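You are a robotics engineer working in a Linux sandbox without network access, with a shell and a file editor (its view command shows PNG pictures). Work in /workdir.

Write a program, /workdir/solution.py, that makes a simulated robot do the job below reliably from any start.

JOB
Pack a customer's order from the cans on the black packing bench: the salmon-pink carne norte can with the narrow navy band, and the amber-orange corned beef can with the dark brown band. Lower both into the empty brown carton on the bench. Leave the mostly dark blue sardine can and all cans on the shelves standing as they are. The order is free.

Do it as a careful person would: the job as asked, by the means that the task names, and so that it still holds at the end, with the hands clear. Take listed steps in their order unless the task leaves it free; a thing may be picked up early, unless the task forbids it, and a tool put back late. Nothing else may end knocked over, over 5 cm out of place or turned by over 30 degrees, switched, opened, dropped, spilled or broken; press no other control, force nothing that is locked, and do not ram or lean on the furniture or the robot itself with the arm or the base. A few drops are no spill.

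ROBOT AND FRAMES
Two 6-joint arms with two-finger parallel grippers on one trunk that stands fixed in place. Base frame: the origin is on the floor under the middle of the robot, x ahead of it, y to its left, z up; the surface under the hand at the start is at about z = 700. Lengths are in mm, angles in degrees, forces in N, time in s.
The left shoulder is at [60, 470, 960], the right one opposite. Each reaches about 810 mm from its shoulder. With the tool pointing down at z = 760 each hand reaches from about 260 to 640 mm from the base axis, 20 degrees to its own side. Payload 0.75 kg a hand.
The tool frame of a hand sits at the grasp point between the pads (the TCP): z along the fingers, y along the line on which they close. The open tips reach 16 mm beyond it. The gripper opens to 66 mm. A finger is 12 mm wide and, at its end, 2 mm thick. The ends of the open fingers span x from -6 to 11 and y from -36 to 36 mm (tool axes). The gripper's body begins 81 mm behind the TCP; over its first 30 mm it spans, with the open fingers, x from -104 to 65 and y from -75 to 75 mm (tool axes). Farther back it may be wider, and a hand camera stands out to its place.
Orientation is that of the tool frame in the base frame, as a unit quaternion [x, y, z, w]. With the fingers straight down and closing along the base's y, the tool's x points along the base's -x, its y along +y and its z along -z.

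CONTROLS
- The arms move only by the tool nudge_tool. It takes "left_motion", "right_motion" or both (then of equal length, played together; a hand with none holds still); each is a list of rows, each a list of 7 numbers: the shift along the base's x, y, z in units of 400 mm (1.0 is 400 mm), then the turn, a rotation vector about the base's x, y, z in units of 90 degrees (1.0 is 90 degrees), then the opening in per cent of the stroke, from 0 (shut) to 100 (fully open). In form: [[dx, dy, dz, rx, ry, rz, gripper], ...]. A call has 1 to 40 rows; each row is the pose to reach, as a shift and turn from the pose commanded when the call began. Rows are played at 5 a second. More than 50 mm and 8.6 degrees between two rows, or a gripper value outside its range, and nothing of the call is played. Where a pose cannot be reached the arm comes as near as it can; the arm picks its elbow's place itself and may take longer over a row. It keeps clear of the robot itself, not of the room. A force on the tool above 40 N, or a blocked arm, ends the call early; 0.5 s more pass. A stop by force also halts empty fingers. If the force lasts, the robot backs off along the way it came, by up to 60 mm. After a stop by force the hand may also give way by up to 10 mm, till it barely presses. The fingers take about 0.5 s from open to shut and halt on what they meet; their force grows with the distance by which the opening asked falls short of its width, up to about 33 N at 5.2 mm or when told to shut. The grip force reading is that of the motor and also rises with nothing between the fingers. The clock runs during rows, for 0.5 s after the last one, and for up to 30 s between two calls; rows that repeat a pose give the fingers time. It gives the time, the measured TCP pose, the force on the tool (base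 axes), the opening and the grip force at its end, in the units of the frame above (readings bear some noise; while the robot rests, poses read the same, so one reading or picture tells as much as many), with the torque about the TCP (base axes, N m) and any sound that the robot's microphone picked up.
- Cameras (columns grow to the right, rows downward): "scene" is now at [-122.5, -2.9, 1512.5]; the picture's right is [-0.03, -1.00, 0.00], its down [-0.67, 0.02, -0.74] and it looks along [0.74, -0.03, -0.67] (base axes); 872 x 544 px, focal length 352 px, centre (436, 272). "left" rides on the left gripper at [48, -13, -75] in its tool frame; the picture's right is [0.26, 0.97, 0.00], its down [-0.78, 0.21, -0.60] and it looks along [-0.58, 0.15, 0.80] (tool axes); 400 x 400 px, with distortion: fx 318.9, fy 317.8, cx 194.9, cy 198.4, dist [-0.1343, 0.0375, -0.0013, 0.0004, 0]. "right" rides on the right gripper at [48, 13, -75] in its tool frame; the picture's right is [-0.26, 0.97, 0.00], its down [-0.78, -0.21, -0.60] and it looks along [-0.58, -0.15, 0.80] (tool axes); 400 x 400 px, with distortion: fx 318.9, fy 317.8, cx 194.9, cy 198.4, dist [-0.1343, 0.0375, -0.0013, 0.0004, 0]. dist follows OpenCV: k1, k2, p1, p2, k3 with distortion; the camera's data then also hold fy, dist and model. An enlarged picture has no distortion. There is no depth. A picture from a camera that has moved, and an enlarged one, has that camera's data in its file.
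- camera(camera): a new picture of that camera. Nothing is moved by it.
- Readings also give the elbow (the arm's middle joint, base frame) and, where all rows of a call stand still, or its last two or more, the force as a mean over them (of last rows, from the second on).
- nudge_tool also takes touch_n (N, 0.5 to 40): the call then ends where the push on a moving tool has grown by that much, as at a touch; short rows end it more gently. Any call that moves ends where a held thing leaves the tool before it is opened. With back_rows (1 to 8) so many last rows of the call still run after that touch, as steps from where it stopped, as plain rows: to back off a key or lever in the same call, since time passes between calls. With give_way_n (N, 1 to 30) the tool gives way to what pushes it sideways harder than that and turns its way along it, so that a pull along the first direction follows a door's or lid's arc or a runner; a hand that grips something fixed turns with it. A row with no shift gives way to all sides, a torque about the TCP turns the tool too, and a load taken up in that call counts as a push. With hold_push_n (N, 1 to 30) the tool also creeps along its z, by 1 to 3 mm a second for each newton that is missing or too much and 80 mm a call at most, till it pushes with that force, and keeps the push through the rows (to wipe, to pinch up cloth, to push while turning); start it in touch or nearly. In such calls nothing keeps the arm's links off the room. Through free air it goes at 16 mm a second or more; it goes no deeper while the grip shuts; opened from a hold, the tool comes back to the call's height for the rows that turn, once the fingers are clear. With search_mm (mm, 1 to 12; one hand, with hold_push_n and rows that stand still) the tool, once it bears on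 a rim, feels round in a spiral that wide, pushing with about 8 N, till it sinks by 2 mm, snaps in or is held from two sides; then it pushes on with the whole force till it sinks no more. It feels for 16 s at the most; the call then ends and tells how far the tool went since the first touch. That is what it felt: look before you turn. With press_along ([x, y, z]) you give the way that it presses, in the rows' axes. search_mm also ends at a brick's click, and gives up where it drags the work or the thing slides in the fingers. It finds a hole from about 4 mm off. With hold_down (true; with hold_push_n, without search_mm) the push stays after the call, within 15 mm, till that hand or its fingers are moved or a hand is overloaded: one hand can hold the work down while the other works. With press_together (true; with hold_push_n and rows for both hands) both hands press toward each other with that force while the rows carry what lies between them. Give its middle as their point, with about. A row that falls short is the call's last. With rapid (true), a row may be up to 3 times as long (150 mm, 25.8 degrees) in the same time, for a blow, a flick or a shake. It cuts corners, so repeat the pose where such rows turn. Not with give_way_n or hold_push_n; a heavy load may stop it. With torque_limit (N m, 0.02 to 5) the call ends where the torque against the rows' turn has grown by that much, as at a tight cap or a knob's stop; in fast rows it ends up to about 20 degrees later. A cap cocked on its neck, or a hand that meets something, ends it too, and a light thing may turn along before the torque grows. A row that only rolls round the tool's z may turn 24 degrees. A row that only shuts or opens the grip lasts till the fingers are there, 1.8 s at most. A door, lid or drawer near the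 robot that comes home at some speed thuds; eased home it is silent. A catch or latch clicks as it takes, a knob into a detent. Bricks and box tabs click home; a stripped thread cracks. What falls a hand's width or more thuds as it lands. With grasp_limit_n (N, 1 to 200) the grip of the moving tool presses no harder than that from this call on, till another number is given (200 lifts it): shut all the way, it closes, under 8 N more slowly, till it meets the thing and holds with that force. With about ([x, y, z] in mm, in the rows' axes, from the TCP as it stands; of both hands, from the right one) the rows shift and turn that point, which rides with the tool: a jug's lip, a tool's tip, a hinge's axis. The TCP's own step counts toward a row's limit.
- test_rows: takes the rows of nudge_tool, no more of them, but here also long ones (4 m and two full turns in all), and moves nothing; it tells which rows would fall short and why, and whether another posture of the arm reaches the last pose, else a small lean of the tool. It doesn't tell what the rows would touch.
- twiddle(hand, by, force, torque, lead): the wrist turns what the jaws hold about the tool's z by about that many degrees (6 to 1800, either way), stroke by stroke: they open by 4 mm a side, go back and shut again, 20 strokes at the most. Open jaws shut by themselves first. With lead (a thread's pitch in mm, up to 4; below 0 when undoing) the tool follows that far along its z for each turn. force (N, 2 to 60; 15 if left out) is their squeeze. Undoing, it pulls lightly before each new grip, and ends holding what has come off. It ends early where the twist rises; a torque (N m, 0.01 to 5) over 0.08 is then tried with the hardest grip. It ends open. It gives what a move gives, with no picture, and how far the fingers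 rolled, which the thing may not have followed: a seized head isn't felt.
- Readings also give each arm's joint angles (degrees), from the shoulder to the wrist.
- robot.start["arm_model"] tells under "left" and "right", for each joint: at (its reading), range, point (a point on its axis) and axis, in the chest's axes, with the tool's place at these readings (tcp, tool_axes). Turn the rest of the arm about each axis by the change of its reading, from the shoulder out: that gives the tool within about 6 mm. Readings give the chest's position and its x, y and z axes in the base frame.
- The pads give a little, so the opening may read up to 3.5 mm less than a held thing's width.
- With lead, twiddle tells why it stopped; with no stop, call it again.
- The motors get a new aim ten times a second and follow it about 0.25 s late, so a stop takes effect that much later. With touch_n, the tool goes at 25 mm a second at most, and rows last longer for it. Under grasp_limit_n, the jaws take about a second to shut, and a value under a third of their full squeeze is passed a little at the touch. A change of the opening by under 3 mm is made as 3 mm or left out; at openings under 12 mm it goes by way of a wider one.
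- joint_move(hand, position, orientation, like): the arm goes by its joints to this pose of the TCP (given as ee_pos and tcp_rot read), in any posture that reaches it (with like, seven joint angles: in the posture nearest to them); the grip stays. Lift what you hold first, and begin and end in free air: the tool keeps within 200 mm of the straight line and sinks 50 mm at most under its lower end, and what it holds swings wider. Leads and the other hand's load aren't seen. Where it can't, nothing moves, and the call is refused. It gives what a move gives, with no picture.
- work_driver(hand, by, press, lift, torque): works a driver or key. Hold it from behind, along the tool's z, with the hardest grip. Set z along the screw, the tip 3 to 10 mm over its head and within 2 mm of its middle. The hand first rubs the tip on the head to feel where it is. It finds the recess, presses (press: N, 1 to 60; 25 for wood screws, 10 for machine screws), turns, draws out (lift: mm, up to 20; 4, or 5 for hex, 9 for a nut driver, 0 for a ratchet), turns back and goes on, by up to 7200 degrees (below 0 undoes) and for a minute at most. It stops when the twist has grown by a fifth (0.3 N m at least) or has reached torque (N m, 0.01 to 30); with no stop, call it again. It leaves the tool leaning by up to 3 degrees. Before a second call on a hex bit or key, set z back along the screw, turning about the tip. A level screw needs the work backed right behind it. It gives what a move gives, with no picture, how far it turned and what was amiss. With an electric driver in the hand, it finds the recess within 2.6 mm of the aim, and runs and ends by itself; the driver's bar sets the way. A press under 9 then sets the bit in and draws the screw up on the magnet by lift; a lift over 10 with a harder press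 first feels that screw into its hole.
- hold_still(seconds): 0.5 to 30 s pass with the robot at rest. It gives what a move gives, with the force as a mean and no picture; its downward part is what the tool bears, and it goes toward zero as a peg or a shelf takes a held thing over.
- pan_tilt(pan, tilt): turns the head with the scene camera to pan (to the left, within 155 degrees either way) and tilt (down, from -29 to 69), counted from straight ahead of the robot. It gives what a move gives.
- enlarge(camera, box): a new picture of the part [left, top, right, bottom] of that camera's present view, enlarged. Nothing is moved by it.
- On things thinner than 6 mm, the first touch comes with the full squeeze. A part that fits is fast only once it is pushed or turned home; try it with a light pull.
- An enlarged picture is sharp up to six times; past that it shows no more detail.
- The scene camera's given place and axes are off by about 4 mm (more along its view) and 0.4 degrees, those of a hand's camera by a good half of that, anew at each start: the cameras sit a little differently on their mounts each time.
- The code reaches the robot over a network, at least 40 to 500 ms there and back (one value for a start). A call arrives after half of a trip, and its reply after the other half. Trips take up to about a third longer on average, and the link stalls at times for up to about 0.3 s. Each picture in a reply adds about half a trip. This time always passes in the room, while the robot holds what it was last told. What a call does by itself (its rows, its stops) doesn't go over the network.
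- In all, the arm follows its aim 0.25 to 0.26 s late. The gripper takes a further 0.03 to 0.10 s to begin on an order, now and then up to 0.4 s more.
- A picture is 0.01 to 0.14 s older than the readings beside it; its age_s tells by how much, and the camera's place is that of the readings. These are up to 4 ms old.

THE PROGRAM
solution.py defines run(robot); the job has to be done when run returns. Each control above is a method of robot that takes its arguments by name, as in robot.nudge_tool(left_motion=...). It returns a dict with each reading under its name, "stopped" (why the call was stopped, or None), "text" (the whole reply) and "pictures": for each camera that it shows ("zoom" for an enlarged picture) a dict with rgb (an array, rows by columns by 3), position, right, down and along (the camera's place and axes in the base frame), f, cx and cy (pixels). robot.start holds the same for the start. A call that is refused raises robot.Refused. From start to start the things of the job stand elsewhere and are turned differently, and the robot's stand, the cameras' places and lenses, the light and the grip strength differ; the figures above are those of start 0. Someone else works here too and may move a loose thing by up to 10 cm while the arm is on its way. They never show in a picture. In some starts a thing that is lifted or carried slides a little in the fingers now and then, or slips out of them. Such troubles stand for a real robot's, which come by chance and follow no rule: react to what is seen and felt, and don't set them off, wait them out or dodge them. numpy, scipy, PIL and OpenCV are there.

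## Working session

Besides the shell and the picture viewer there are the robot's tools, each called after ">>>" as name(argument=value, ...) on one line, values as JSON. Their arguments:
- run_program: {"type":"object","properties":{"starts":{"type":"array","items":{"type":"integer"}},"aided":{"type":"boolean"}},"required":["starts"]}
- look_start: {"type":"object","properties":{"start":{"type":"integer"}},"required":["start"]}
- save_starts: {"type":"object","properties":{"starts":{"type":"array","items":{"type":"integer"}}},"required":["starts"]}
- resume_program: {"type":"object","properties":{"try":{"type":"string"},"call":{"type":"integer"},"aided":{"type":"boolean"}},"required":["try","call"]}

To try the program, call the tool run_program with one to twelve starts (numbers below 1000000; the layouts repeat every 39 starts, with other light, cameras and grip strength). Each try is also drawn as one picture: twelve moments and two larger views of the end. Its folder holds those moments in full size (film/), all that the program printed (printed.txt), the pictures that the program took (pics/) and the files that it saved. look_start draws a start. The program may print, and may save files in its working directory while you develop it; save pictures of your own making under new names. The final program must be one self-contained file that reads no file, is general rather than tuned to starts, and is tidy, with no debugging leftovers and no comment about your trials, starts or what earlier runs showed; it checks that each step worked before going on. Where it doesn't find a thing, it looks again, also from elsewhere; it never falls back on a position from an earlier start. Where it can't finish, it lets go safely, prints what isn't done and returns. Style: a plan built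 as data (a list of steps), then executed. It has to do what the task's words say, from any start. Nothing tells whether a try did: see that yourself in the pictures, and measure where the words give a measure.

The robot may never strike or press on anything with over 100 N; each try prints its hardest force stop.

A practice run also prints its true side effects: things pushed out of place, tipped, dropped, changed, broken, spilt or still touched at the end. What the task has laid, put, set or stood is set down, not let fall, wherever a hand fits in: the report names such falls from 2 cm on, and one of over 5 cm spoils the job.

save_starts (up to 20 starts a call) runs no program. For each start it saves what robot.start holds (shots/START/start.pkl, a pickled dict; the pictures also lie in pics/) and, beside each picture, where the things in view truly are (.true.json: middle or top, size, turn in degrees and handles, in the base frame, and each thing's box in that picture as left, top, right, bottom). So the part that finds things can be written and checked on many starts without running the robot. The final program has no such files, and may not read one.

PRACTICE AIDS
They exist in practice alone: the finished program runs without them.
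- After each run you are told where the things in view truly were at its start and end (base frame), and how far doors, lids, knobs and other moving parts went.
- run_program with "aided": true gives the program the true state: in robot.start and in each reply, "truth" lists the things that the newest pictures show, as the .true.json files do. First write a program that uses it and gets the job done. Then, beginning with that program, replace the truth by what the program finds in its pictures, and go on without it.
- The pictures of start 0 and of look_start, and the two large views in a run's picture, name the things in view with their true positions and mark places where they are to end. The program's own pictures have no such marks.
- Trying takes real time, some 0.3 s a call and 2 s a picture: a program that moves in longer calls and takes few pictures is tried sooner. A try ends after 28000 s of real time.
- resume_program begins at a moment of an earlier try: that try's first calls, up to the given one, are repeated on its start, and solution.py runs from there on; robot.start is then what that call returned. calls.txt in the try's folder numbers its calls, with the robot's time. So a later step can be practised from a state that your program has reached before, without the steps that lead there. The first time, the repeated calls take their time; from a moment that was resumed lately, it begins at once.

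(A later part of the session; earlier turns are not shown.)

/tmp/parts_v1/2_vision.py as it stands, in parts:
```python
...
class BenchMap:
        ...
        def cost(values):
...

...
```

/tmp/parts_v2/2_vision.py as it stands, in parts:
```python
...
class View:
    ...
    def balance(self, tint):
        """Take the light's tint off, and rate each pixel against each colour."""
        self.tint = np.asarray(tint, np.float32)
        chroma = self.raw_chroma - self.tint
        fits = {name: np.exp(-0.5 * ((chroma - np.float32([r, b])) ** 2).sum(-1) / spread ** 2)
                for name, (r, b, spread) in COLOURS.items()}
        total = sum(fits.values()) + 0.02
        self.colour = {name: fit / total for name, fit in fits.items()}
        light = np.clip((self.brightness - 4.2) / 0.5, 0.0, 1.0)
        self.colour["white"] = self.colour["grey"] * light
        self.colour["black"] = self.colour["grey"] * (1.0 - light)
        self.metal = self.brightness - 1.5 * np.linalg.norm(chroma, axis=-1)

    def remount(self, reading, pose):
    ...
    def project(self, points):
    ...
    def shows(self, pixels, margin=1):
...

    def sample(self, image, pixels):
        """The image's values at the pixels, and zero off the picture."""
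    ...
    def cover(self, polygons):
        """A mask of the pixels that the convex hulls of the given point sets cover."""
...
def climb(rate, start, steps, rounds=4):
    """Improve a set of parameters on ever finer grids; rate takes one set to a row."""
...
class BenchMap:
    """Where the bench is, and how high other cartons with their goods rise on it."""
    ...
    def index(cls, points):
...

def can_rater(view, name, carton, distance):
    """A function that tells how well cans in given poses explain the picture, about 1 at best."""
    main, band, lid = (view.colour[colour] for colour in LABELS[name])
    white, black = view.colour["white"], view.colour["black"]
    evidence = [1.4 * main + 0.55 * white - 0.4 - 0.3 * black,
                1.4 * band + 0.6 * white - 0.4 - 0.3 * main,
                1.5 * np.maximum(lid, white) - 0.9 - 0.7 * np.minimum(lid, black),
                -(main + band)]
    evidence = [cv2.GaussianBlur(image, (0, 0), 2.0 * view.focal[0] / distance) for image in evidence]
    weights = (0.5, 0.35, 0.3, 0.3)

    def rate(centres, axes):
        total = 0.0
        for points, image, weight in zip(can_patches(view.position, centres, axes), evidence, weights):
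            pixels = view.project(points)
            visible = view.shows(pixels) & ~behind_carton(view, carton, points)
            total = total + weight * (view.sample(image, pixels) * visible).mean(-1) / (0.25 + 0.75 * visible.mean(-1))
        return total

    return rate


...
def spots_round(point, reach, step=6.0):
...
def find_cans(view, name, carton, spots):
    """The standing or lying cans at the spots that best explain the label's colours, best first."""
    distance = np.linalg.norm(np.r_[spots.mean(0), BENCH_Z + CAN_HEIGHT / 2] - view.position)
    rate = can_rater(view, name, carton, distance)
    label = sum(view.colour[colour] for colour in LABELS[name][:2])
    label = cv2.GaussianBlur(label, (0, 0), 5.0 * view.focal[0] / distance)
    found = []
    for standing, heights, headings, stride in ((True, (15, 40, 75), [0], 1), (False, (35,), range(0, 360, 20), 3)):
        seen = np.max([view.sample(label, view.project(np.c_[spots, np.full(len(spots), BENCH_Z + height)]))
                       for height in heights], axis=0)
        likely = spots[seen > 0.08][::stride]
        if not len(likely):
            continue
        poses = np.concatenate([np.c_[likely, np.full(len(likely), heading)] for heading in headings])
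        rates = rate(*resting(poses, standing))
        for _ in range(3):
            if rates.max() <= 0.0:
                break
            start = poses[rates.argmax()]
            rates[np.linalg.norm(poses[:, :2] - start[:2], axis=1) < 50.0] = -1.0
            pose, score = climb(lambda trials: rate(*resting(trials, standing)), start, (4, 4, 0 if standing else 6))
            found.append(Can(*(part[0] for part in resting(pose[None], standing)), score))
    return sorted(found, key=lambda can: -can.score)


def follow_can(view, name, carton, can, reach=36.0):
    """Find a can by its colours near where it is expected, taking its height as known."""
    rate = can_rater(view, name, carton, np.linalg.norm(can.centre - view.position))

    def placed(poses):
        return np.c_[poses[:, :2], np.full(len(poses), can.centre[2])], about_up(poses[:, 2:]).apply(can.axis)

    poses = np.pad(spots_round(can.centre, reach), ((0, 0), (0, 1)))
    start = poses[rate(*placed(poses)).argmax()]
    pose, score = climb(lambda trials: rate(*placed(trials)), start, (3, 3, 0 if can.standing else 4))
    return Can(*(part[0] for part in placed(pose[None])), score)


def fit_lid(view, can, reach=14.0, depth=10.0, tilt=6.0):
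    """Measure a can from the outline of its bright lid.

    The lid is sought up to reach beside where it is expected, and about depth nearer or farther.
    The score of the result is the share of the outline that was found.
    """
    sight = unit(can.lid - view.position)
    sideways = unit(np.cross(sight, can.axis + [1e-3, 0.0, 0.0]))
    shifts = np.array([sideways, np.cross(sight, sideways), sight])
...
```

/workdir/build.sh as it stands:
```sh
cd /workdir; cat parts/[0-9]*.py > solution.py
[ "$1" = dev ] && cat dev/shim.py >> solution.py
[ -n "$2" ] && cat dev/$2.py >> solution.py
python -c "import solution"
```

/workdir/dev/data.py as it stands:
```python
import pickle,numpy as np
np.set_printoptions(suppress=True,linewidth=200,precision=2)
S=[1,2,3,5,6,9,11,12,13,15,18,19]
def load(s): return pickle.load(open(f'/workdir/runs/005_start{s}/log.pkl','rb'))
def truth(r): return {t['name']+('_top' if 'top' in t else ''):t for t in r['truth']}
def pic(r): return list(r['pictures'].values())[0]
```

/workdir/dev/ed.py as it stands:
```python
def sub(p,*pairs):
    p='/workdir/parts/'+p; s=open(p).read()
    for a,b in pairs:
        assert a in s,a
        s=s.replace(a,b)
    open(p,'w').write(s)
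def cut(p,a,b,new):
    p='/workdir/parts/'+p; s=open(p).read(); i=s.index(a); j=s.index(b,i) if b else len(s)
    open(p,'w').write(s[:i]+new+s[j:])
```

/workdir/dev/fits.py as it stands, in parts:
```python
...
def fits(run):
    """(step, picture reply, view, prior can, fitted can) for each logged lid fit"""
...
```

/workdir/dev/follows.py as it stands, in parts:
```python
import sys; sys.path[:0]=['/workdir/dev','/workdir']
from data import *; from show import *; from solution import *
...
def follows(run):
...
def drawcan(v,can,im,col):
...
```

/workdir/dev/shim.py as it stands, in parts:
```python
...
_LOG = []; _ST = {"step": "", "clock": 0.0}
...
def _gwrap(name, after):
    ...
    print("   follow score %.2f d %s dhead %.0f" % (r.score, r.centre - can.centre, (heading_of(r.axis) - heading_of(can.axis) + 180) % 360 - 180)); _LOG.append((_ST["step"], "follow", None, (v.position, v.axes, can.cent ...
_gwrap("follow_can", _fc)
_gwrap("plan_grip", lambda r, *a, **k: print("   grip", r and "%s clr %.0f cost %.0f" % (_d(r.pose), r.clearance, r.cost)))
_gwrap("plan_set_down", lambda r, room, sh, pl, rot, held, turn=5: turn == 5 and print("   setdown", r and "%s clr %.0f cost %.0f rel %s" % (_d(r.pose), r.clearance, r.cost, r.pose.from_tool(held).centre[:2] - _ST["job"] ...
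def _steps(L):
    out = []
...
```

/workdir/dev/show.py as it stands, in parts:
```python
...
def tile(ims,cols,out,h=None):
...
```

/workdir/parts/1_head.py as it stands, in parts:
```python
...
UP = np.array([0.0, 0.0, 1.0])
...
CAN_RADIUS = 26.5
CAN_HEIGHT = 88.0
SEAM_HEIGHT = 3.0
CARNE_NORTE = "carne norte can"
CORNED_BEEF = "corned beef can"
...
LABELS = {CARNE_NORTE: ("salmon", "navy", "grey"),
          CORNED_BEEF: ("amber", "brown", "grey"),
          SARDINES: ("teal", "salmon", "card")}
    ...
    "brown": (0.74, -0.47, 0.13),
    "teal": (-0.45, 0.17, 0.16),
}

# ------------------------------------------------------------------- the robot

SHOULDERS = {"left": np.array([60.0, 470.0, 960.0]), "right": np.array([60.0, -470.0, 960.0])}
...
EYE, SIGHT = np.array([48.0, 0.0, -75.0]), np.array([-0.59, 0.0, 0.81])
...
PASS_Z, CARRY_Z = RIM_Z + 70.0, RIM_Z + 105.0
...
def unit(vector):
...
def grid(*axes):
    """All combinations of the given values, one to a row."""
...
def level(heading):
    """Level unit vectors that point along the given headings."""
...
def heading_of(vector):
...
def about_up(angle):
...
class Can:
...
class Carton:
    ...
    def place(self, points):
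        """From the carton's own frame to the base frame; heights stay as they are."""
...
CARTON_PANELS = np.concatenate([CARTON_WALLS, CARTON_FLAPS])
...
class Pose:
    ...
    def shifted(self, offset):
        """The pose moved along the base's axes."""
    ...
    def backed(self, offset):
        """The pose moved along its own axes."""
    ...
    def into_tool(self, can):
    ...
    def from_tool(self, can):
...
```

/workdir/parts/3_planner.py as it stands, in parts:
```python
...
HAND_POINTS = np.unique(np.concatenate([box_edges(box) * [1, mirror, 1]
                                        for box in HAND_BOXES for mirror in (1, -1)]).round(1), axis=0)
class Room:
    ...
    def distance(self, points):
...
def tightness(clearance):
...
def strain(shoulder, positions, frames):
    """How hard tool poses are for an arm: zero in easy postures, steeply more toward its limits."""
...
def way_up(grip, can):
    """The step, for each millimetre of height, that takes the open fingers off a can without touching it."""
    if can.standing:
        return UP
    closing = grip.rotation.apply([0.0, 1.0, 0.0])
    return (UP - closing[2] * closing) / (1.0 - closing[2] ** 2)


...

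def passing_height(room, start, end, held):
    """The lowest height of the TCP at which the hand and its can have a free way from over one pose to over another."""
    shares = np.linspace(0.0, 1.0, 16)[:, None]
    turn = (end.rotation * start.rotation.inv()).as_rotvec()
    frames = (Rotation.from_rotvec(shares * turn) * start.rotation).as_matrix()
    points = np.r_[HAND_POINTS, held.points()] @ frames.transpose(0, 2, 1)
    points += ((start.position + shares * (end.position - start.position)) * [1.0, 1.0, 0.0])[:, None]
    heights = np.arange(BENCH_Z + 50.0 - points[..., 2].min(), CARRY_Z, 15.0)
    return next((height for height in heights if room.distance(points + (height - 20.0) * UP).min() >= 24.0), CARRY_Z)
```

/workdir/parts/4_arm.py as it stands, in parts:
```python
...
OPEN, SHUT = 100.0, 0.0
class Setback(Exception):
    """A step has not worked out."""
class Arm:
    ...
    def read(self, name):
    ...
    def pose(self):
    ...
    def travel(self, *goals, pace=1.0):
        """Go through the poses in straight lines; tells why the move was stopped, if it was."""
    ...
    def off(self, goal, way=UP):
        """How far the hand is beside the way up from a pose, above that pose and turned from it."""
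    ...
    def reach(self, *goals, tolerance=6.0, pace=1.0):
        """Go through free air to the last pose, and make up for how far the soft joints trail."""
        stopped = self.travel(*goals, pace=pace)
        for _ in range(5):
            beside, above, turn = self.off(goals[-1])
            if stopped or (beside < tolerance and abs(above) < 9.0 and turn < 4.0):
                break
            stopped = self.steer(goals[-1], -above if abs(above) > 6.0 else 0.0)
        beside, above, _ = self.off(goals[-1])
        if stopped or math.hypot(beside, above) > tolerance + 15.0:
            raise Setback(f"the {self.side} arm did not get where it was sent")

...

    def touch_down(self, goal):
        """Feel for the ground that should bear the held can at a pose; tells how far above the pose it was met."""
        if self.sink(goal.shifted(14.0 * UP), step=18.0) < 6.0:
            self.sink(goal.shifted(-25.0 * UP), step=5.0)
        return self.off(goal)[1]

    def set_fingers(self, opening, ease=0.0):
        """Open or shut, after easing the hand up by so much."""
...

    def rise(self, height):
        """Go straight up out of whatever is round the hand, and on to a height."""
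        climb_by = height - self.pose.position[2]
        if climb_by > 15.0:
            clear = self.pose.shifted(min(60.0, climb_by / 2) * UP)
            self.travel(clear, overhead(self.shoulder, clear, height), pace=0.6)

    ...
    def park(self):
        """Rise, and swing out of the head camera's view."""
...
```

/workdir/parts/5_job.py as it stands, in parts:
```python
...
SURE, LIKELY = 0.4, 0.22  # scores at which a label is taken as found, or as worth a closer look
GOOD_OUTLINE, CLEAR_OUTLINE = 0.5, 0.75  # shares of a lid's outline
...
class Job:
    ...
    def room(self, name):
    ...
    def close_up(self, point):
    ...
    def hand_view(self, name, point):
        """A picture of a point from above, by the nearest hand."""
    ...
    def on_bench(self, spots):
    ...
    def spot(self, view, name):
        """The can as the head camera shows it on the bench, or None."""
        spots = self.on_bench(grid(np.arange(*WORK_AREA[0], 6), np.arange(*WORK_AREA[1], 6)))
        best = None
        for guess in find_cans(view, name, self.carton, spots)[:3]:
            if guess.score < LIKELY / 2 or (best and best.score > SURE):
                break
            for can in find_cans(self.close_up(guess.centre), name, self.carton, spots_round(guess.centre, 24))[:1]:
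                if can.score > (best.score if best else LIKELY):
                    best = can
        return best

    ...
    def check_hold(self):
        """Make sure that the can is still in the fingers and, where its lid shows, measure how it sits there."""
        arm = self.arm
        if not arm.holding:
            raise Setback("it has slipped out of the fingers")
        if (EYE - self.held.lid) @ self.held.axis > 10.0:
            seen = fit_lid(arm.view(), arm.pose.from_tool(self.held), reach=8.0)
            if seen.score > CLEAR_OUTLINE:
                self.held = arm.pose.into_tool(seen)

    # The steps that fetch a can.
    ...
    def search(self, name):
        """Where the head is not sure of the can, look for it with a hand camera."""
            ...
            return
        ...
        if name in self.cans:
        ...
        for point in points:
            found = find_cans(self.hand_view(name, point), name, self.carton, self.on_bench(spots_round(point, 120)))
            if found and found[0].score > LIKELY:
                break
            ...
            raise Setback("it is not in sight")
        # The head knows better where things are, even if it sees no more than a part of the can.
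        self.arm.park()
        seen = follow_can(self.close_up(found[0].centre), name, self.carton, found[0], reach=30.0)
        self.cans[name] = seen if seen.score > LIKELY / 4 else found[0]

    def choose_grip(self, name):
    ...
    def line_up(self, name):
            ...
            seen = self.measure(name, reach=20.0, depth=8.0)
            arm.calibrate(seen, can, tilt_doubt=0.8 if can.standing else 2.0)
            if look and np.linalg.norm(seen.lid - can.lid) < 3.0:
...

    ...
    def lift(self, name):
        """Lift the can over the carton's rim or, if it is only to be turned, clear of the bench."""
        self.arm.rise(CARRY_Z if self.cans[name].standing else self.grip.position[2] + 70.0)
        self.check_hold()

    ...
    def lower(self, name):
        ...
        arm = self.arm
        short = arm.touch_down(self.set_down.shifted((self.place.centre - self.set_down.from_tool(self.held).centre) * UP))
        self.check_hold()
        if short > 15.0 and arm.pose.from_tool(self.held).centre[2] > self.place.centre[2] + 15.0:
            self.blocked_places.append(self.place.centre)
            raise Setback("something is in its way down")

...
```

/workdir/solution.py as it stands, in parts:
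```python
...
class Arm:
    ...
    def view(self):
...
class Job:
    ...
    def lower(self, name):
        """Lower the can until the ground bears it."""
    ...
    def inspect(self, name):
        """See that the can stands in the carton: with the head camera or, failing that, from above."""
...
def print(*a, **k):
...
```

View /workdir/pics/a.png

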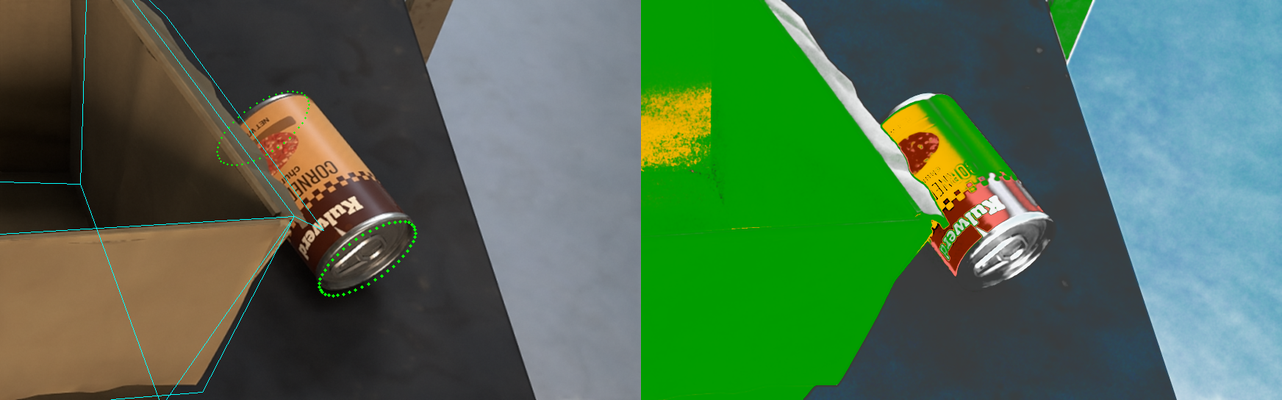

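```bash
cd /workdir; cp solution.py /tmp/sol_before_side.py; cat > /tmp/e2.py <<'EOF'
import sys; sys.path.insert(0,'/workdir/dev')
from ed import *
sub('1_head.py',('''    "teal": (-0.45, 0.17, 0.16),
}
''','''    "teal": (-0.45, 0.17, 0.16),
}
# What a colour pales to where the lamps shine on the side of a can that lies.
GLOSS = {"amber": "card", "brown": "salmon"}
'''))
sub('2_vision.py',('''        self.metal = self.brightness - 1.5 * np.linalg.norm(chroma, axis=-1)
''','''        # Two pictures that set a bare lid, and a whole can, off against what is round it.
        self.metal = self.brightness - 1.5 * np.linalg.norm(chroma, axis=-1)
        self.vivid = self.brightness + 3.0 * np.linalg.norm(chroma, axis=-1)
'''),
('''def can_rater(view, name, carton, distance):
    """A function that tells how well cans in given poses explain the picture, about 1 at best."""
    main, band, lid = (view.colour[colour] for colour in LABELS[name])
''','''def can_rater(view, name, carton, distance, standing):
    """A function that tells how well cans in given poses explain the picture, about 1 at best."""
    gloss = 0.0 if standing else 0.7 * ~view.cover(carton.place(CARTON_PANELS))
    main, band, lid = (view.colour[colour] + gloss * view.colour.get(GLOSS.get(colour), 0.0) for colour in LABELS[name])
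'''),
('''    rate = can_rater(view, name, carton, distance)
    label =''','''    label ='''),
('''        poses = np.concatenate([np.c_[likely, np.full(len(likely), heading)] for heading in headings])
''','''        poses = np.concatenate([np.c_[likely, np.full(len(likely), heading)] for heading in headings])
        rate = can_rater(view, name, carton, distance, standing)
'''),
('np.linalg.norm(can.centre - view.position))\n','np.linalg.norm(can.centre - view.position), can.standing)\n'))
cut('2_vision.py','def fit_lid(',None,'''def fit_outline(view, image, can, pivot, points, shifts, hinges, trials, doubts):
    """Fit a can by a closed outline, given as points about a pivot, that is brighter in the image than its surround.

    A fit is three shifts and two turns about the hinges, each known to within its doubt. The best of
    each set of trials is snapped to the edges. The result's score is the share of the outline on edges.
    """
    scale = view.focal[0] / np.linalg.norm(pivot - view.position)
    soft = cv2.GaussianBlur(image, (0, 0), 1.1 * scale)

    def turned(fit):
        return Rotation.from_rotvec(fit[..., 3:] @ hinges, degrees=True)

    def outline(fit):
        return view.project((pivot + fit[..., :3] @ shifts)[..., None, :] + points @ turned(fit).inv().as_matrix())

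    def normals(pixels):
        tangent = unit(np.roll(pixels, -1, -2) - np.roll(pixels, 1, -2))
        normal = np.stack([tangent[..., 1], -tangent[..., 0]], -1)
        return normal * np.sign((normal * (pixels - pixels.mean(-2, keepdims=True))).sum(-1, keepdims=True))

    def contrast(fits):
        pixels = outline(fits)
        outward = 2.0 * scale * normals(pixels)
        step = np.clip(view.sample(soft, pixels - outward) - view.sample(soft, pixels + outward), -0.7, 0.7)
        return (step * view.shows(pixels + outward)).mean(-1)

    def snap(fits):
        fit, _ = climb(contrast, fits[contrast(fits).argmax()], (1, 1, 0, 0, 0), rounds=2)
        for window in (2.5, 1.5, 1.0):
            pixels = outline(fit)
            outward = normals(pixels)
            rays = pixels[:, None] + np.linspace(-window, window, 25)[:, None] * scale * outward[:, None]
            half = max(0.5 * scale, 1.0) * outward[:, None]
            step = view.sample(image, rays - half) - view.sample(image, rays + half)
            edges = rays[np.arange(len(rays)), step.argmax(-1)]
            good = (step.max(-1) > 0.15) & view.shows(rays, 2).all(-1)

            def misses(values):
                return ((outline(values) - edges) * outward).sum(-1)[good] / scale

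            fit = least_squares(lambda values: np.r_[misses(values) / 0.3, values / doubts], fit,
                                loss="cauchy", f_scale=1.5).x
        return fit, (np.abs(misses(fit)) < 0.5).sum() / len(points)

    fit, found = max(map(snap, trials), key=lambda result: result[1] - 0.04 * (result[0][2] / doubts[2]) ** 2)
    return Can(pivot + fit[:3] @ shifts + turned(fit).apply(can.centre - pivot), turned(fit).apply(can.axis), found)


def fit_lid(view, can, reach=14.0, depth=10.0, tilt=6.0):
    """Measure a can by its bright lid: up to reach beside where it is expected, and about depth nearer or farther."""
    sight = unit(can.lid - view.position)
    sideways = unit(np.cross(sight, can.axis + [1e-3, 0.0, 0.0]))
    hinges = np.array([sideways, np.cross(sideways, can.axis)])
    spokes = CAN_RADIUS * level(np.arange(0.0, 360.0, 6.0))[:, :2] @ hinges
    # On the camera's side the bright outline is the lower edge of the seam.
    near_side = spokes @ (view.position - can.lid) > CAN_RADIUS ** 2
    points = spokes - np.outer(np.where(near_side, SEAM_HEIGHT, 0.5), can.axis)
    # The lid's inner rings look like its outline seen from farther off, so several distances are tried.
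    span = np.arange(-reach, reach + 0.1, 2.0)
    trials = [grid(span, span, [farther], [0.0], [0.0]) for farther in (-depth, 0.0, depth)]
    return fit_outline(view, view.metal, can, can.lid, points, np.array([sideways, np.cross(sight, sideways), sight]),
                       hinges, trials, np.array([3.0 * reach, 3.0 * reach, depth, tilt, tilt]))


def fit_side(view, can, reach=14.0, depth=4.0, tilt=3.0):
    """Measure a lying can by its whole outline: up to reach beside where it is expected, about depth higher or lower."""
    eye = view.position - can.centre
    along = eye @ can.axis
    facing = unit(eye - along * can.axis)
    grazing = math.degrees(math.acos(min(CAN_RADIUS / (eye @ facing), 1.0)))
    rows = []
    for end in (1.0, -1.0):
        # Along one side, and round the end: by its far edge if the eye sees its face.
        last = 360.0 - grazing if end * along > CAN_HEIGHT / 2 else -grazing
        rows += [grid([end * grazing], end * np.linspace(-0.46, 0.46, 20)),
                 grid(end * np.linspace(grazing, last, 16), [end * 0.5])]
    turn, height = np.concatenate(rows).T
    points = (level(turn) * CAN_RADIUS + np.outer(height, UP) * CAN_HEIGHT) @ [facing, np.cross(can.axis, facing), can.axis]
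    span = np.arange(-reach, reach + 0.1, 2.0)
    trials = [grid(span, span, [higher], np.arange(-16.0, 17.0, 4.0), [0.0]) for higher in (-depth, 0.0, depth)]
    return fit_outline(view, view.vivid, can, can.centre, points, np.eye(3), np.array([UP, np.cross(can.axis, UP)]),
                       trials, np.array([3.0 * reach, 3.0 * reach, depth, 30.0, tilt]))


''')
EOF
python /tmp/e2.py; sh build.sh; cat > /tmp/c1.py <<'EOF'
import sys,time; sys.path[:0]=['/workdir/dev']
from follows import *; from fits import fits
d=[]
for st,e,v,c,r in fits('011_start13'):
    n=fit_lid(v,c,*( (40,10) if 'aim' in st else (20,8) if 'line' in st else (8,10))); d.append((round(n.score-r.score,2),round(np.linalg.norm(n.lid-r.lid),1)))
print([tuple(map(float,x)) for x in d])
ims=[]
for i,(st,v,c,r) in enumerate(follows('013_start13')):
    if i>20: break
    t=time.time(); n=fit_side(v,c,24 if 'line' in st else 8,5); im=np.uint8(v.rgb).copy(); drawcan(v,n,im,(0,255,0)); cv2.putText(im,'%d %.2f'%(i,n.score),(4,24),0,.9,(0,255,255),2); ims.append(im)
    print(i,st[:5],'%.2f'%n.score,(n.centre-c.centre).round(1),'dh %.0f tilt %.1f'%((heading_of(n.axis)-heading_of(c.axis)+180)%360-180,np.degrees(n.axis[2])),'%.1fs'%(time.time()-t))
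tile(ims,7,'/workdir/pics/a.png',215)
EOF
python /tmp/c1.py
```

```text
[(0.0, 0.0), (0.0, 0.0), (0.0, 0.0), (0.0, 0.0), (0.0, 0.0), (-0.02, 0.0), (0.0, 0.0), (0.0, 0.0), (0.0, 0.0), (0.0, 0.0), (0.0, 0.0), (0.02, 8.7), (0.0, 0.0), (0.0, 0.0), (0.0, 0.0), (0.03, 0.0), (0.0, 0.0), (0.0, 0.0), (0.0, 0.0), (0.0, 0.0), (0.0, 0.0), (0.08, 6.6), (-0.02, 9.6)]
0 line_ 0.74 [-4.9 -1.1  1.6] dh 4 tilt -0.9 0.3s
1 line_ 0.69 [-3.  -1.3  1.2] dh 2 tilt -0.4 0.3s
2 grasp 0.71 [-1.1  1.   0.5] dh 1 tilt 1.6 0.1s
3 line_ 0.58 [ 4.5  2.  -2. ] dh 6 tilt 1.7 0.3s
4 line_ 0.61 [-0.5  1.9  0.7] dh 2 tilt 3.3 0.3s
5 line_ 0.60 [-2.6  0.4  0.3] dh -0 tilt 1.8 0.3s
6 grasp 0.62 [-2.6  1.   1.2] dh -1 tilt 1.1 0.1s
7 line_ 0.67 [4.9 3.2 2.6] dh 7 tilt -0.1 0.3s
8 line_ 0.75 [-1.6  2.5  2.8] dh 3 tilt 0.5 0.2s
9 grasp 0.64 [-2.2  0.2  1.5] dh 2 tilt 0.5 0.1s
10 line_ 0.69 [-12.7  -2.6  -4. ] dh 4 tilt 1.4 0.2s
11 line_ 0.71 [-1.9  0.3 -3.4] dh -1 tilt 0.9 0.2s
12 grasp 0.86 [-1.7  6.4 -2.7] dh -1 tilt 2.3 0.1s
13 line_ 0.72 [-9.  -5.3 -6.5] dh 4 tilt 0.2 0.3s
14 line_ 0.75 [-1.5  1.3 -6.9] dh 3 tilt 1.3 0.3s
15 grasp 0.62 [ -2.7   3.6 -10. ] dh 3 tilt -0.4 0.1s
16 line_ 0.72 [  5.6 -14.2  -7.1] dh -5 tilt 2.2 0.3s
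17 line_ 0.68 [  1.1 -15.2  -4.2] dh -6 tilt -1.3 0.2s
18 line_ 0.79 [  5.6 -14.   -6.7] dh -5 tilt 2.0 0.3s
19 line_ 0.68 [  1.  -14.6  -4.6] dh -7 tilt -2.0 0.2s
20 line_ 0.78 [  6.1 -16.2  -6.1] dh -6 tilt -0.1 0.3s
```

View /workdir/pics/a.png

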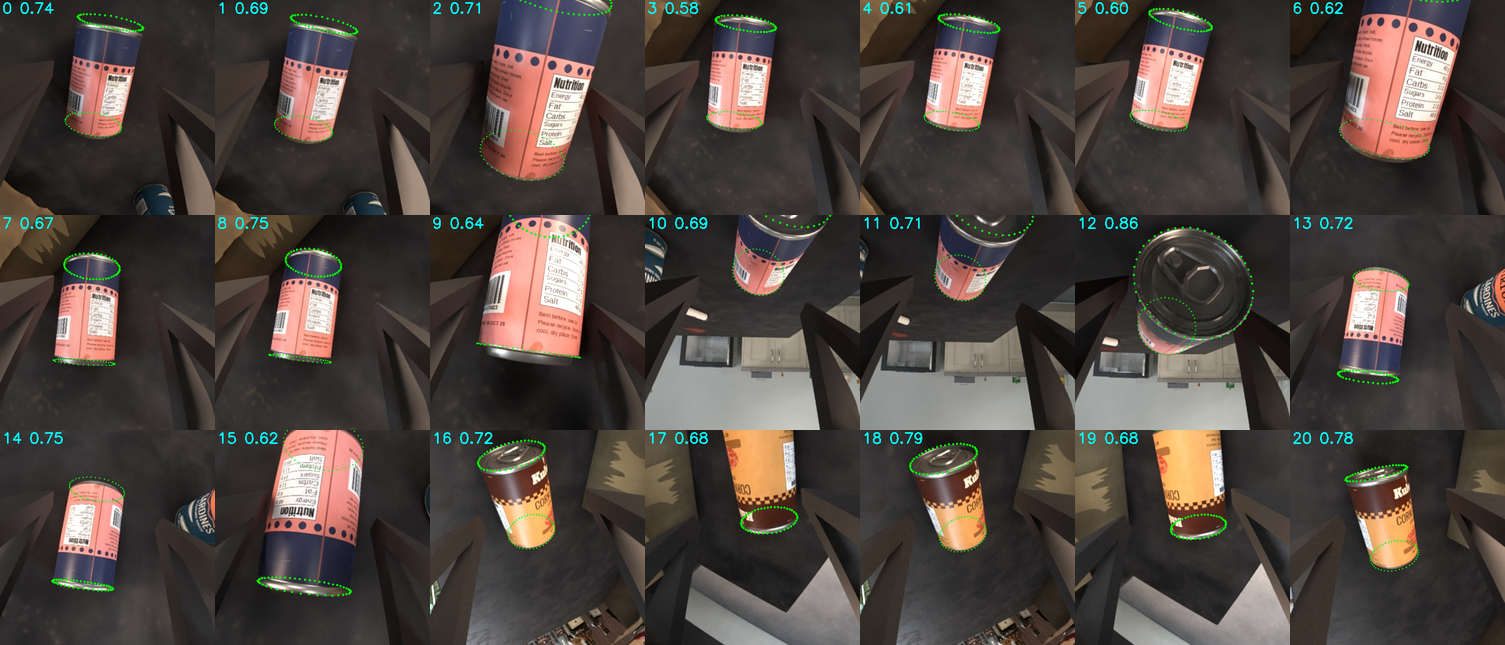

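```bash
cd /workdir; cat > /tmp/c2.py <<'EOF'
import sys,time,inspect; sys.path[:0]=['/workdir/dev']
from follows import *
import solution as S
src=inspect.getsource(S.fit_side)
F=[f for i,f in enumerate(follows('013_start13')) if i<=20]
for base in (0.5,0.47,0.45,0.43):
  for rs,rl in ((1,1),(0.97,1),(0.97,0.97)):
    s=src.replace('[end * 0.5])]','[0.5 if end>0 else -%f])]'%base).replace('level(turn) * CAN_RADIUS','level(turn) * CAN_RADIUS*np.where(height>0.49,%f,%f)[:,None]'%(rl,rs)).replace('end * np.linspace(-0.46, 0.46, 20)','np.linspace(-0.42,0.45,20)[::int(end)]')
    g=dict(S.__dict__); exec(s,g); R=[g['fit_side'](v,c,24 if 'line' in st else 8,5) for st,v,c,r in F]
    print(base,rs,rl,'%.3f'%np.mean([r.score for r in R]),'dz',np.array([r.centre[2]-726.5 for r in R]).round())
EOF
python /tmp/c2.py
```

```text
0.5 1 1 0.704 dz [ 2.  1.  0. -2.  1.  0.  1.  3.  3.  2. -4. -3. -3. -7. -7. -9. -7. -4. -6. -4. -6.]
0.5 0.97 1 0.685 dz [ 6.  6.  3.  7.  1.  6.  4.  6.  6.  4. -1. -1. -2. -2. -2. -6. -1. -0. -1. -0. -1.]
0.5 0.97 0.97 0.689 dz [ 6.  6.  3.  2.  2.  2.  4.  6.  5.  4. -1. -1. -2. -2. -2. -6. -1. -0. -2. -0. -1.]
0.47 1 1 0.761 dz [ -0.  -0.   0.   1.  -2.   0.   1.   2.   2.   2.  -4.  -3.  -3.  -7.  -8. -10.  -6.  -4.  -6.  -4.  -7.]
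0.47 0.97 1 0.668 dz [ 7.  3.  3.  5.  1.  4.  4.  7.  7.  4. -1. -1. -2. -2. -2. -7. -3. -0. -4. -0. -1.]
0.47 0.97 0.97 0.669 dz [ 4.  2.  3.  6.  3.  1.  4.  5.  5.  4. -1. -1. -2. -2. -2. -6. -3. -0. -3. -0. -2.]
0.45 1 1 0.836 dz [ 1.  1.  1.  3.  3.  2.  1.  3.  3.  2. -4. -4. -3. -8. -8. -9. -5. -4. -5. -5. -5.]
0.45 0.97 1 0.687 dz [ 5.  4.  3.  4.  7. -2.  4.  6.  6.  4. -1. -1. -2. -2. -2. -7. -2. -0. -1. -0. -3.]
0.45 0.97 0.97 0.709 dz [ 5.  4.  3.  1.  4.  1.  4.  6.  6.  4. -1. -1. -2. -2. -2. -6. -2. -0. -2. -0. -3.]
0.43 1 1 0.801 dz [ 3.  2. -0.  5.  5.  4.  1.  4.  4.  2. -4. -3. -3. -6. -6. -9. -4. -4. -4. -4. -4.]
0.43 0.97 1 0.776 dz [ 5.  5.  3.  5.  6.  5.  4.  6.  6.  4. -1. -1. -2. -4. -4. -7. -1. -0. -2. -1. -2.]
0.43 0.97 0.97 0.797 dz [ 5.  5.  4.  6.  7.  6.  4.  7.  7.  4. -1. -1. -2. -4. -4. -6. -2. -0. -2. -1. -1.]
```

```bash
cd /workdir; for d in runs/010_start* runs/009_start2 runs/011_start13 runs/012_start2; do echo -n "$(basename $d): "; awk '/^[a-z_]+ (carne|corned)/{st=$1} /^   grip \[/{printf "%s ", $(NF-5)} /lid score/ && (st=="lift"||st=="carry"||st=="lower"||st=="enter"){s=$0; sub(/.*d \[/,"",s); split(s,a,"]"); split(a[1],b," "); if (b[3]^2>9 || $3<0.75) printf "[%s %s dz%s] ", st,$3,b[3]}' $d/trace.txt; echo; done
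```

```text
010_start1: l25 [carry 0.67 dz-8.4] [lower 0.60 dz-4.9] l25 l20 
010_start10: l15 [carry 0.80 dz-5.8] [carry 0.82 dz-5.8] [lower 0.90 dz-4.7] [lower 0.92 dz-4.8] l15 
010_start11: l30 l15 [carry 0.88 dz-10.5] [carry 0.88 dz-10.5] l15 [carry 0.95 dz-3.7] [carry 0.95 dz-3.6] [lift 0.73 dz-6.3] [lift 0.70 dz-6.2] [carry 0.77 dz-6.6] [carry 0.75 dz-6.5] [lower 0.87 dz-3.7] [lower 0.87 dz-3.7] 
010_start12: l20 l20 l15 
010_start13: l25 l20 
010_start14: l15 l20 
010_start15: l30 [lift 0.65 dz1.6] [lift 0.67 dz1.6] [carry 0.72 dz-3.8] l15 
010_start3: l25 l25 [carry 0.63 dz0.3] [carry 0.63 dz0.3] l15 [lift 0.78 dz-8.3] 
010_start4: l15 [lift 0.70 dz0.8] l20 
010_start6: l20 l15 [carry 0.95 dz-3.4] [carry 0.95 dz-3.4] l15 [carry 0.90 dz-5.4] [carry 0.88 dz-5.4] 
010_start7: l15 l20 l20 
010_start8: l25 [carry 0.65 dz1.5] [carry 0.63 dz-10.9] [lower 0.67 dz-6.8] l15 
009_start2: l20 l25 [lift 0.73 dz3.4] [lift 0.72 dz3.4] [carry 0.67 dz-1.1] [carry 0.67 dz-1.2] l15 
011_start13: l25 l15 l20 
012_start2: l20 l20 l15 l15 
```

```bash
cd /workdir; cat > /tmp/e3.py <<'EOF'
import sys; sys.path.insert(0,'/workdir/dev')
from ed import *
sub('1_head.py',('SEAM_HEIGHT = 3.0\n','SEAM_HEIGHT, FOOT_HEIGHT = 3.0, 4.5  # the bare metal above and below the label\n'))
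cut('2_vision.py','    rows = []\n    for end in (1.0, -1.0):','    span = np.arange(-reach, reach + 0.1, 2.0)\n    trials = [grid(span, span, [higher]','''    rows = []
    for end, length in ((1.0, CAN_HEIGHT / 2), (-1.0, CAN_HEIGHT / 2 - FOOT_HEIGHT)):
        # Along one side, and round the end: by its far edge if the eye sees its face.
        last = 360.0 - grazing if end * along > length else -grazing
        rows += [end * grid([grazing], np.linspace(-37.0, 37.0, 20)), end * grid(np.linspace(grazing, last, 16), [length])]
    turn, height = np.concatenate(rows).T
    points = (CAN_RADIUS * level(turn) + np.outer(height, UP)) @ [facing, np.cross(can.axis, facing), can.axis]
''')
s=open('/workdir/parts/2_vision.py').read()
s+='''def trace(view, can, reach):
    """A can that has been found by its colours, moved onto its outline if it lies and that shows well enough."""
    if not can.standing:
        seen = fit_side(view, can, reach, depth=1.0, tilt=0.5)
        if seen.score > 0.4:
            return Can(np.r_[seen.centre[:2], can.centre[2]], level(heading_of(seen.axis)), can.score)
    return can


'''
open('/workdir/parts/2_vision.py','w').write(s)
sub('3_planner.py',('def passing_height(','''def draw_clear(room, pose, held):
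    """A pose close by from which the hand and its can are free to rise; a can may have rolled under a flap."""
    offsets = np.pad(spots_round(np.zeros(2), 60.0, step=10.0), ((0, 0), (0, 1)), constant_values=25.0)
    distances = room.distance(pose.backed(np.r_[HAND_POINTS, held.points()]).position + offsets[:, None])
    costs = tightness(distances.min(-1)) + (distances == 0).sum(-1) + np.linalg.norm(offsets[:, :2], axis=1)
    return pose.shifted(offsets[costs.argmin()])


def passing_height('''))
sub('4_arm.py',('''        beside, above, _ = self.off(goals[-1])
        if stopped or math''','''        self.check_load()
        beside, above, _ = self.off(goals[-1])
        if stopped or math'''),
('''    def touch_down(self, goal):
        """Feel for the ground that should bear the held can at a pose; tells how far above the pose it was met."""
''','''    def touch_down(self, goal):
        """Feel for the ground that should bear the held can at about a pose."""
'''),('''step=5.0)
        return self.off(goal)[1]
''','''step=5.0)
'''),
('''    def rise(self, height):''','''    def check_load(self):
        if self.opening == SHUT and not self.holding:
            raise Setback("it has slipped out of the fingers")

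    def rise(self, height):'''))
sub('5_job.py',('''            for can in find_cans(self.close_up(guess.centre), name, self.carton, spots_round(guess.centre, 24))[:1]:
                if can.score > (best.score if best else LIKELY):
                    best = can
''','''            close_up = self.close_up(guess.centre)
            for can in find_cans(close_up, name, self.carton, spots_round(guess.centre, 24))[:1]:
                if can.score > (best.score if best else LIKELY):
                    best = trace(close_up, can, reach=20.0)
'''),
('''        if can.standing:
            seen, least = fit_lid(view, can, reach, depth, tilt), outline
        else:
            seen, least = follow_can(view, name, self.carton, can), LIKELY
        if seen.score < least or''','''        seen = fit_lid(view, can, reach, depth, tilt) if can.standing else fit_side(view, can, reach + 4.0)
        if seen.score < outline or'''),
('''        if not arm.holding:
            raise Setback("it has slipped out of the fingers")
        if (EYE - self.held.lid) @ self.held.axis > 10.0:
            seen = fit_lid(arm.view(), arm.pose.from_tool(self.held), reach=8.0)
            if seen.score > CLEAR_OUTLINE:
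                self.held = arm.pose.into_tool(seen)
''','''        arm.check_load()
        if (EYE - self.held.lid) @ self.held.axis < 10.0:
            return
        view, can = arm.view(), arm.pose.from_tool(self.held)
        for slide in (0.0, 16.0):
            seen = fit_lid(view, replace(can, centre=can.centre - slide * can.axis), reach=8.0)
            if seen.score > CLEAR_OUTLINE:
                self.held = arm.pose.into_tool(seen)
                return
'''),
('''            found = find_cans(self.hand_view(name, point), name, self.carton, self.on_bench(spots_round(point, 120)))
''','''            view = self.hand_view(name, point)
            found = find_cans(view, name, self.carton, self.on_bench(spots_round(point, 120)))
'''),
('''        # The head knows better where things are, even if it sees no more than a part of the can.
        self.arm.park()
        seen = follow_can(self.close_up(found[0].centre), name, self.carton, found[0], reach=30.0)
        self.cans[name] = seen if seen.score > LIKELY / 4 else found[0]
''','''        can = trace(view, found[0], reach=20.0)
        # The head knows better where things are, even if it sees no more than a part of the can.
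        self.arm.park()
        view = self.close_up(can.centre)
        seen = follow_can(view, name, self.carton, can, reach=30.0)
        self.cans[name] = trace(view, seen if seen.score > LIKELY / 4 else can, reach=24.0)
'''),
('''        self.arm.rise(CARRY_Z if self.cans[name].standing else self.grip.position[2] + 70.0)
''','''        arm = self.arm
        if self.cans[name].standing:
            arm.rise(CARRY_Z)
        else:
            arm.travel(draw_clear(self.room(name), arm.pose, self.held), pace=0.4)
            arm.rise(self.grip.position[2] + 70.0)
'''),
('''        short = arm.touch_down(''','''        arm.touch_down('''),
('''        if short > 15.0 and arm.pose.from_tool(self.held).centre[2] > self.place.centre[2] + 15.0:
''','''        # The can may have slid down in the fingers unseen, so some margin is needed.
        if arm.pose.from_tool(self.held).centre[2] > self.place.centre[2] + 28.0:
'''),
('tilt_doubt=0.8 if can.standing else 2.0','tilt_doubt=0.8 if can.standing else 1.5'))
s=open('/workdir/dev/shim.py').read()
s=s.replace('_gwrap("follow_can", _fc)','''_gwrap("follow_can", _fc)
def _fs(r, v, c, *a, **k):
    print("   side score %.2f d %s dhead %.0f tilt %.1f" % (r.score, r.centre - c.centre, (heading_of(r.axis) - heading_of(c.axis) + 180) % 360 - 180, np.degrees(r.axis[2]))); _LOG.append((_ST["step"], "follow", None, (v.position, v.axes, c.centre, c.axis, r.centre, r.axis, r.score)))
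_gwrap("fit_side", _fs)''').replace('''_gwrap("plan_grip", lambda r, *a, **k: print(''','''_gwrap("plan_grip", lambda r, *a, **k: r and print(''')
open('/workdir/dev/shim.py','w').write(s)
EOF
python /tmp/e3.py; cat > dev/drop.py <<'EOF'


# ---- development only: topple each can once at its first lift
_rng = np.random.default_rng(); _dropped = set()
def _toppling(step):
    def g(job, name):
        if name not in _dropped and job.cans[name].standing:
            _dropped.add(name); arm = job.arm; room = job.room(name)
            arm.travel(arm.pose.shifted(70 * UP), pace=0.6)
            p = arm.pose; held = job.held; goal = p
            for _ in range(3000):
                R = about_up(_rng.uniform(-100, 100)) * p.rotation * Rotation.from_euler("y", _rng.choice([-1, 1]) * _rng.uniform(52, 70), degrees=True)
                c = np.r_[p.from_tool(held).centre[:2] + _rng.uniform(-70, 70, 2), 790.0]
                cand = Pose(c - R.apply(held.centre), R)
                if strain(arm.shoulder, cand.position[None], R.as_matrix()[None])[0] > 45 or not job.bench.inner[BenchMap.index(c)]: continue
                pts = cand.position + R.apply(np.r_[HAND_POINTS, held.points()])
                if room.distance(pts).min() > 12 and pts[:, 2].min() > 725 and passing_height(room, p, cand, held) < 880: goal = cand; break
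            h = max(passing_height(room, p, goal, held), p.position[2])
            arm.travel(Pose(np.r_[p.position[:2], h], p.rotation), Pose(np.r_[goal.position[:2], h], goal.rotation), goal, pace=0.7)
            arm.set_fingers(OPEN); job.robot.hold_still(seconds=2)
            raise Setback("toppled for practice")
        step(job, name)
    return g
DELIVER = (_toppling(DELIVER[0]),) + DELIVER[1:]
EOF
sh build.sh dev
```

```text
(no output)
```

>>> resume_program(try="010_start13", call=28, aided=true)

```text
start 13: the program ran to its end; ended at 408 s after 232 calls; force stops 0; side effects: none; picture: runs/014_start13/film.png
truly, at the start (base frame, mm): carne norte can middle [581.0, 206.0, 744.0], turned 163.0 degrees; can carton top [436.0, -26.0, 704.0], turned -90.0 degrees; corned beef can middle [549.0, -282.0, 744.0], turned 176.0 degrees; can carton front flap middle [317.0, -34.0, 833.0], turned to 252.0 degrees (shut 0.0, open 130.0); can carton right flap middle [440.0, -217.0, 838.0], turned to 232.0 degrees (shut 0.0, open 130.0); can carton left flap middle [411.0, 162.0, 833.0], turned to 245.0 degrees (shut 0.0, open 130.0); can carton back flap middle [524.0, -6.0, 835.0], turned to 245.0 degrees (shut 0.0, open 130.0); can carton middle [414.0, -40.0, 786.0], turned -90.0 degrees
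truly, at the end (base frame, mm): carne norte can middle [447.0, 26.0, 748.0], turned 42.0 degrees; can carton top [435.0, -29.0, 704.0], turned -90.0 degrees; corned beef can middle [461.0, -79.0, 748.0], turned 107.0 degrees
truly, parts that move: can carton front flap turns from 0 (shut) to 130 (open) degrees: 252 at the start, 252 to 252 on the way, 252 at the end; can carton right flap turns from 0 (shut) to 130 (open) degrees: 232 at the start, 232 to 232 on the way, 232 at the end; can carton left flap turns from 0 (shut) to 130 (open) degrees: 245 at the start, 245 to 245 on the way, 245 at the end; can carton back flap turns from 0 (shut) to 130 (open) degrees: 245 at the start, 245 to 245 on the way, 245 at the end; snack carton front flap turns from 0 (shut) to 130 (open) degrees: 250 at the start, 250 to 250 on the way, 250 at the end; snack carton right flap turns from 0 (shut) to 130 (open) degrees: 184 at the start, 184 to 184 on the way, 184 at the end; snack carton left flap turns from 0 (shut) to 130 (open) degrees: 250 at the start, 250 to 250 on the way, 250 at the end
The carne norte can: it has slipped out of the fingers.
The carne norte can: it is still on the bench.
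The carne norte can: it is still on the bench.
The carne norte can stands in the carton.
The corned beef can stands in the carton.
```

```bash
cd /workdir; sh build.sh dev drop; cat > dev/sumry.sh <<'EOF'
# one line per event of interest
for d in "$@"; do echo "== $d"; awk '/^[a-z_]+ (carne|corned)/{st=$1; nm=$2} /^   carton/ && st=="survey"{i=index($0,substr(nm,1,5)"\x27"); s=substr($0,i+8); sub(/\x27.*/,"",s); printf "\n %s %s", substr(nm,1,4), (i?s:"-")} /^   grip \[/{s=$0; sub(/.*\]/,"",s); printf " |%s", s} /^   setdown/{s=$0; sub(/.*\] az/,"",s); sub(/cost.*rel/,"",s); printf " >> az%s", s} /^The/{s=$0; sub(/.*can:? /,"",s); printf " !%s: %s", st, s} END{print ""}' runs/$d/trace.txt; done
EOF
sh dev/sumry.sh 014_start13
```

```text
== 014_start13

 carn  | az43 l-20 r0 clr 26 cost 158 !lift: it has slipped out of the fingers.
 carn  | az42 l-20 r0 clr 26 cost 158 >> az92 l-20 r0 clr 26  [ -6.3 459.3] !inspect: it is still on the bench.
 carn  | az-88 l-45 r0 clr 22 cost 113 >> az-58 l44 r-0 clr 32  [196.2 605.5] !inspect: it is still on the bench.
 carn  | az-15 l20 r0 clr 32 cost 11 >> az0 l18 r-0 clr 20  [12.4 59.9]
 corn  | az85 l20 r0 clr 26 cost 21 >> az10 l19 r0 clr 16  [ 19.7 -45.1] !inspect: stands in the carton. !inspect: stands in the carton.
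```

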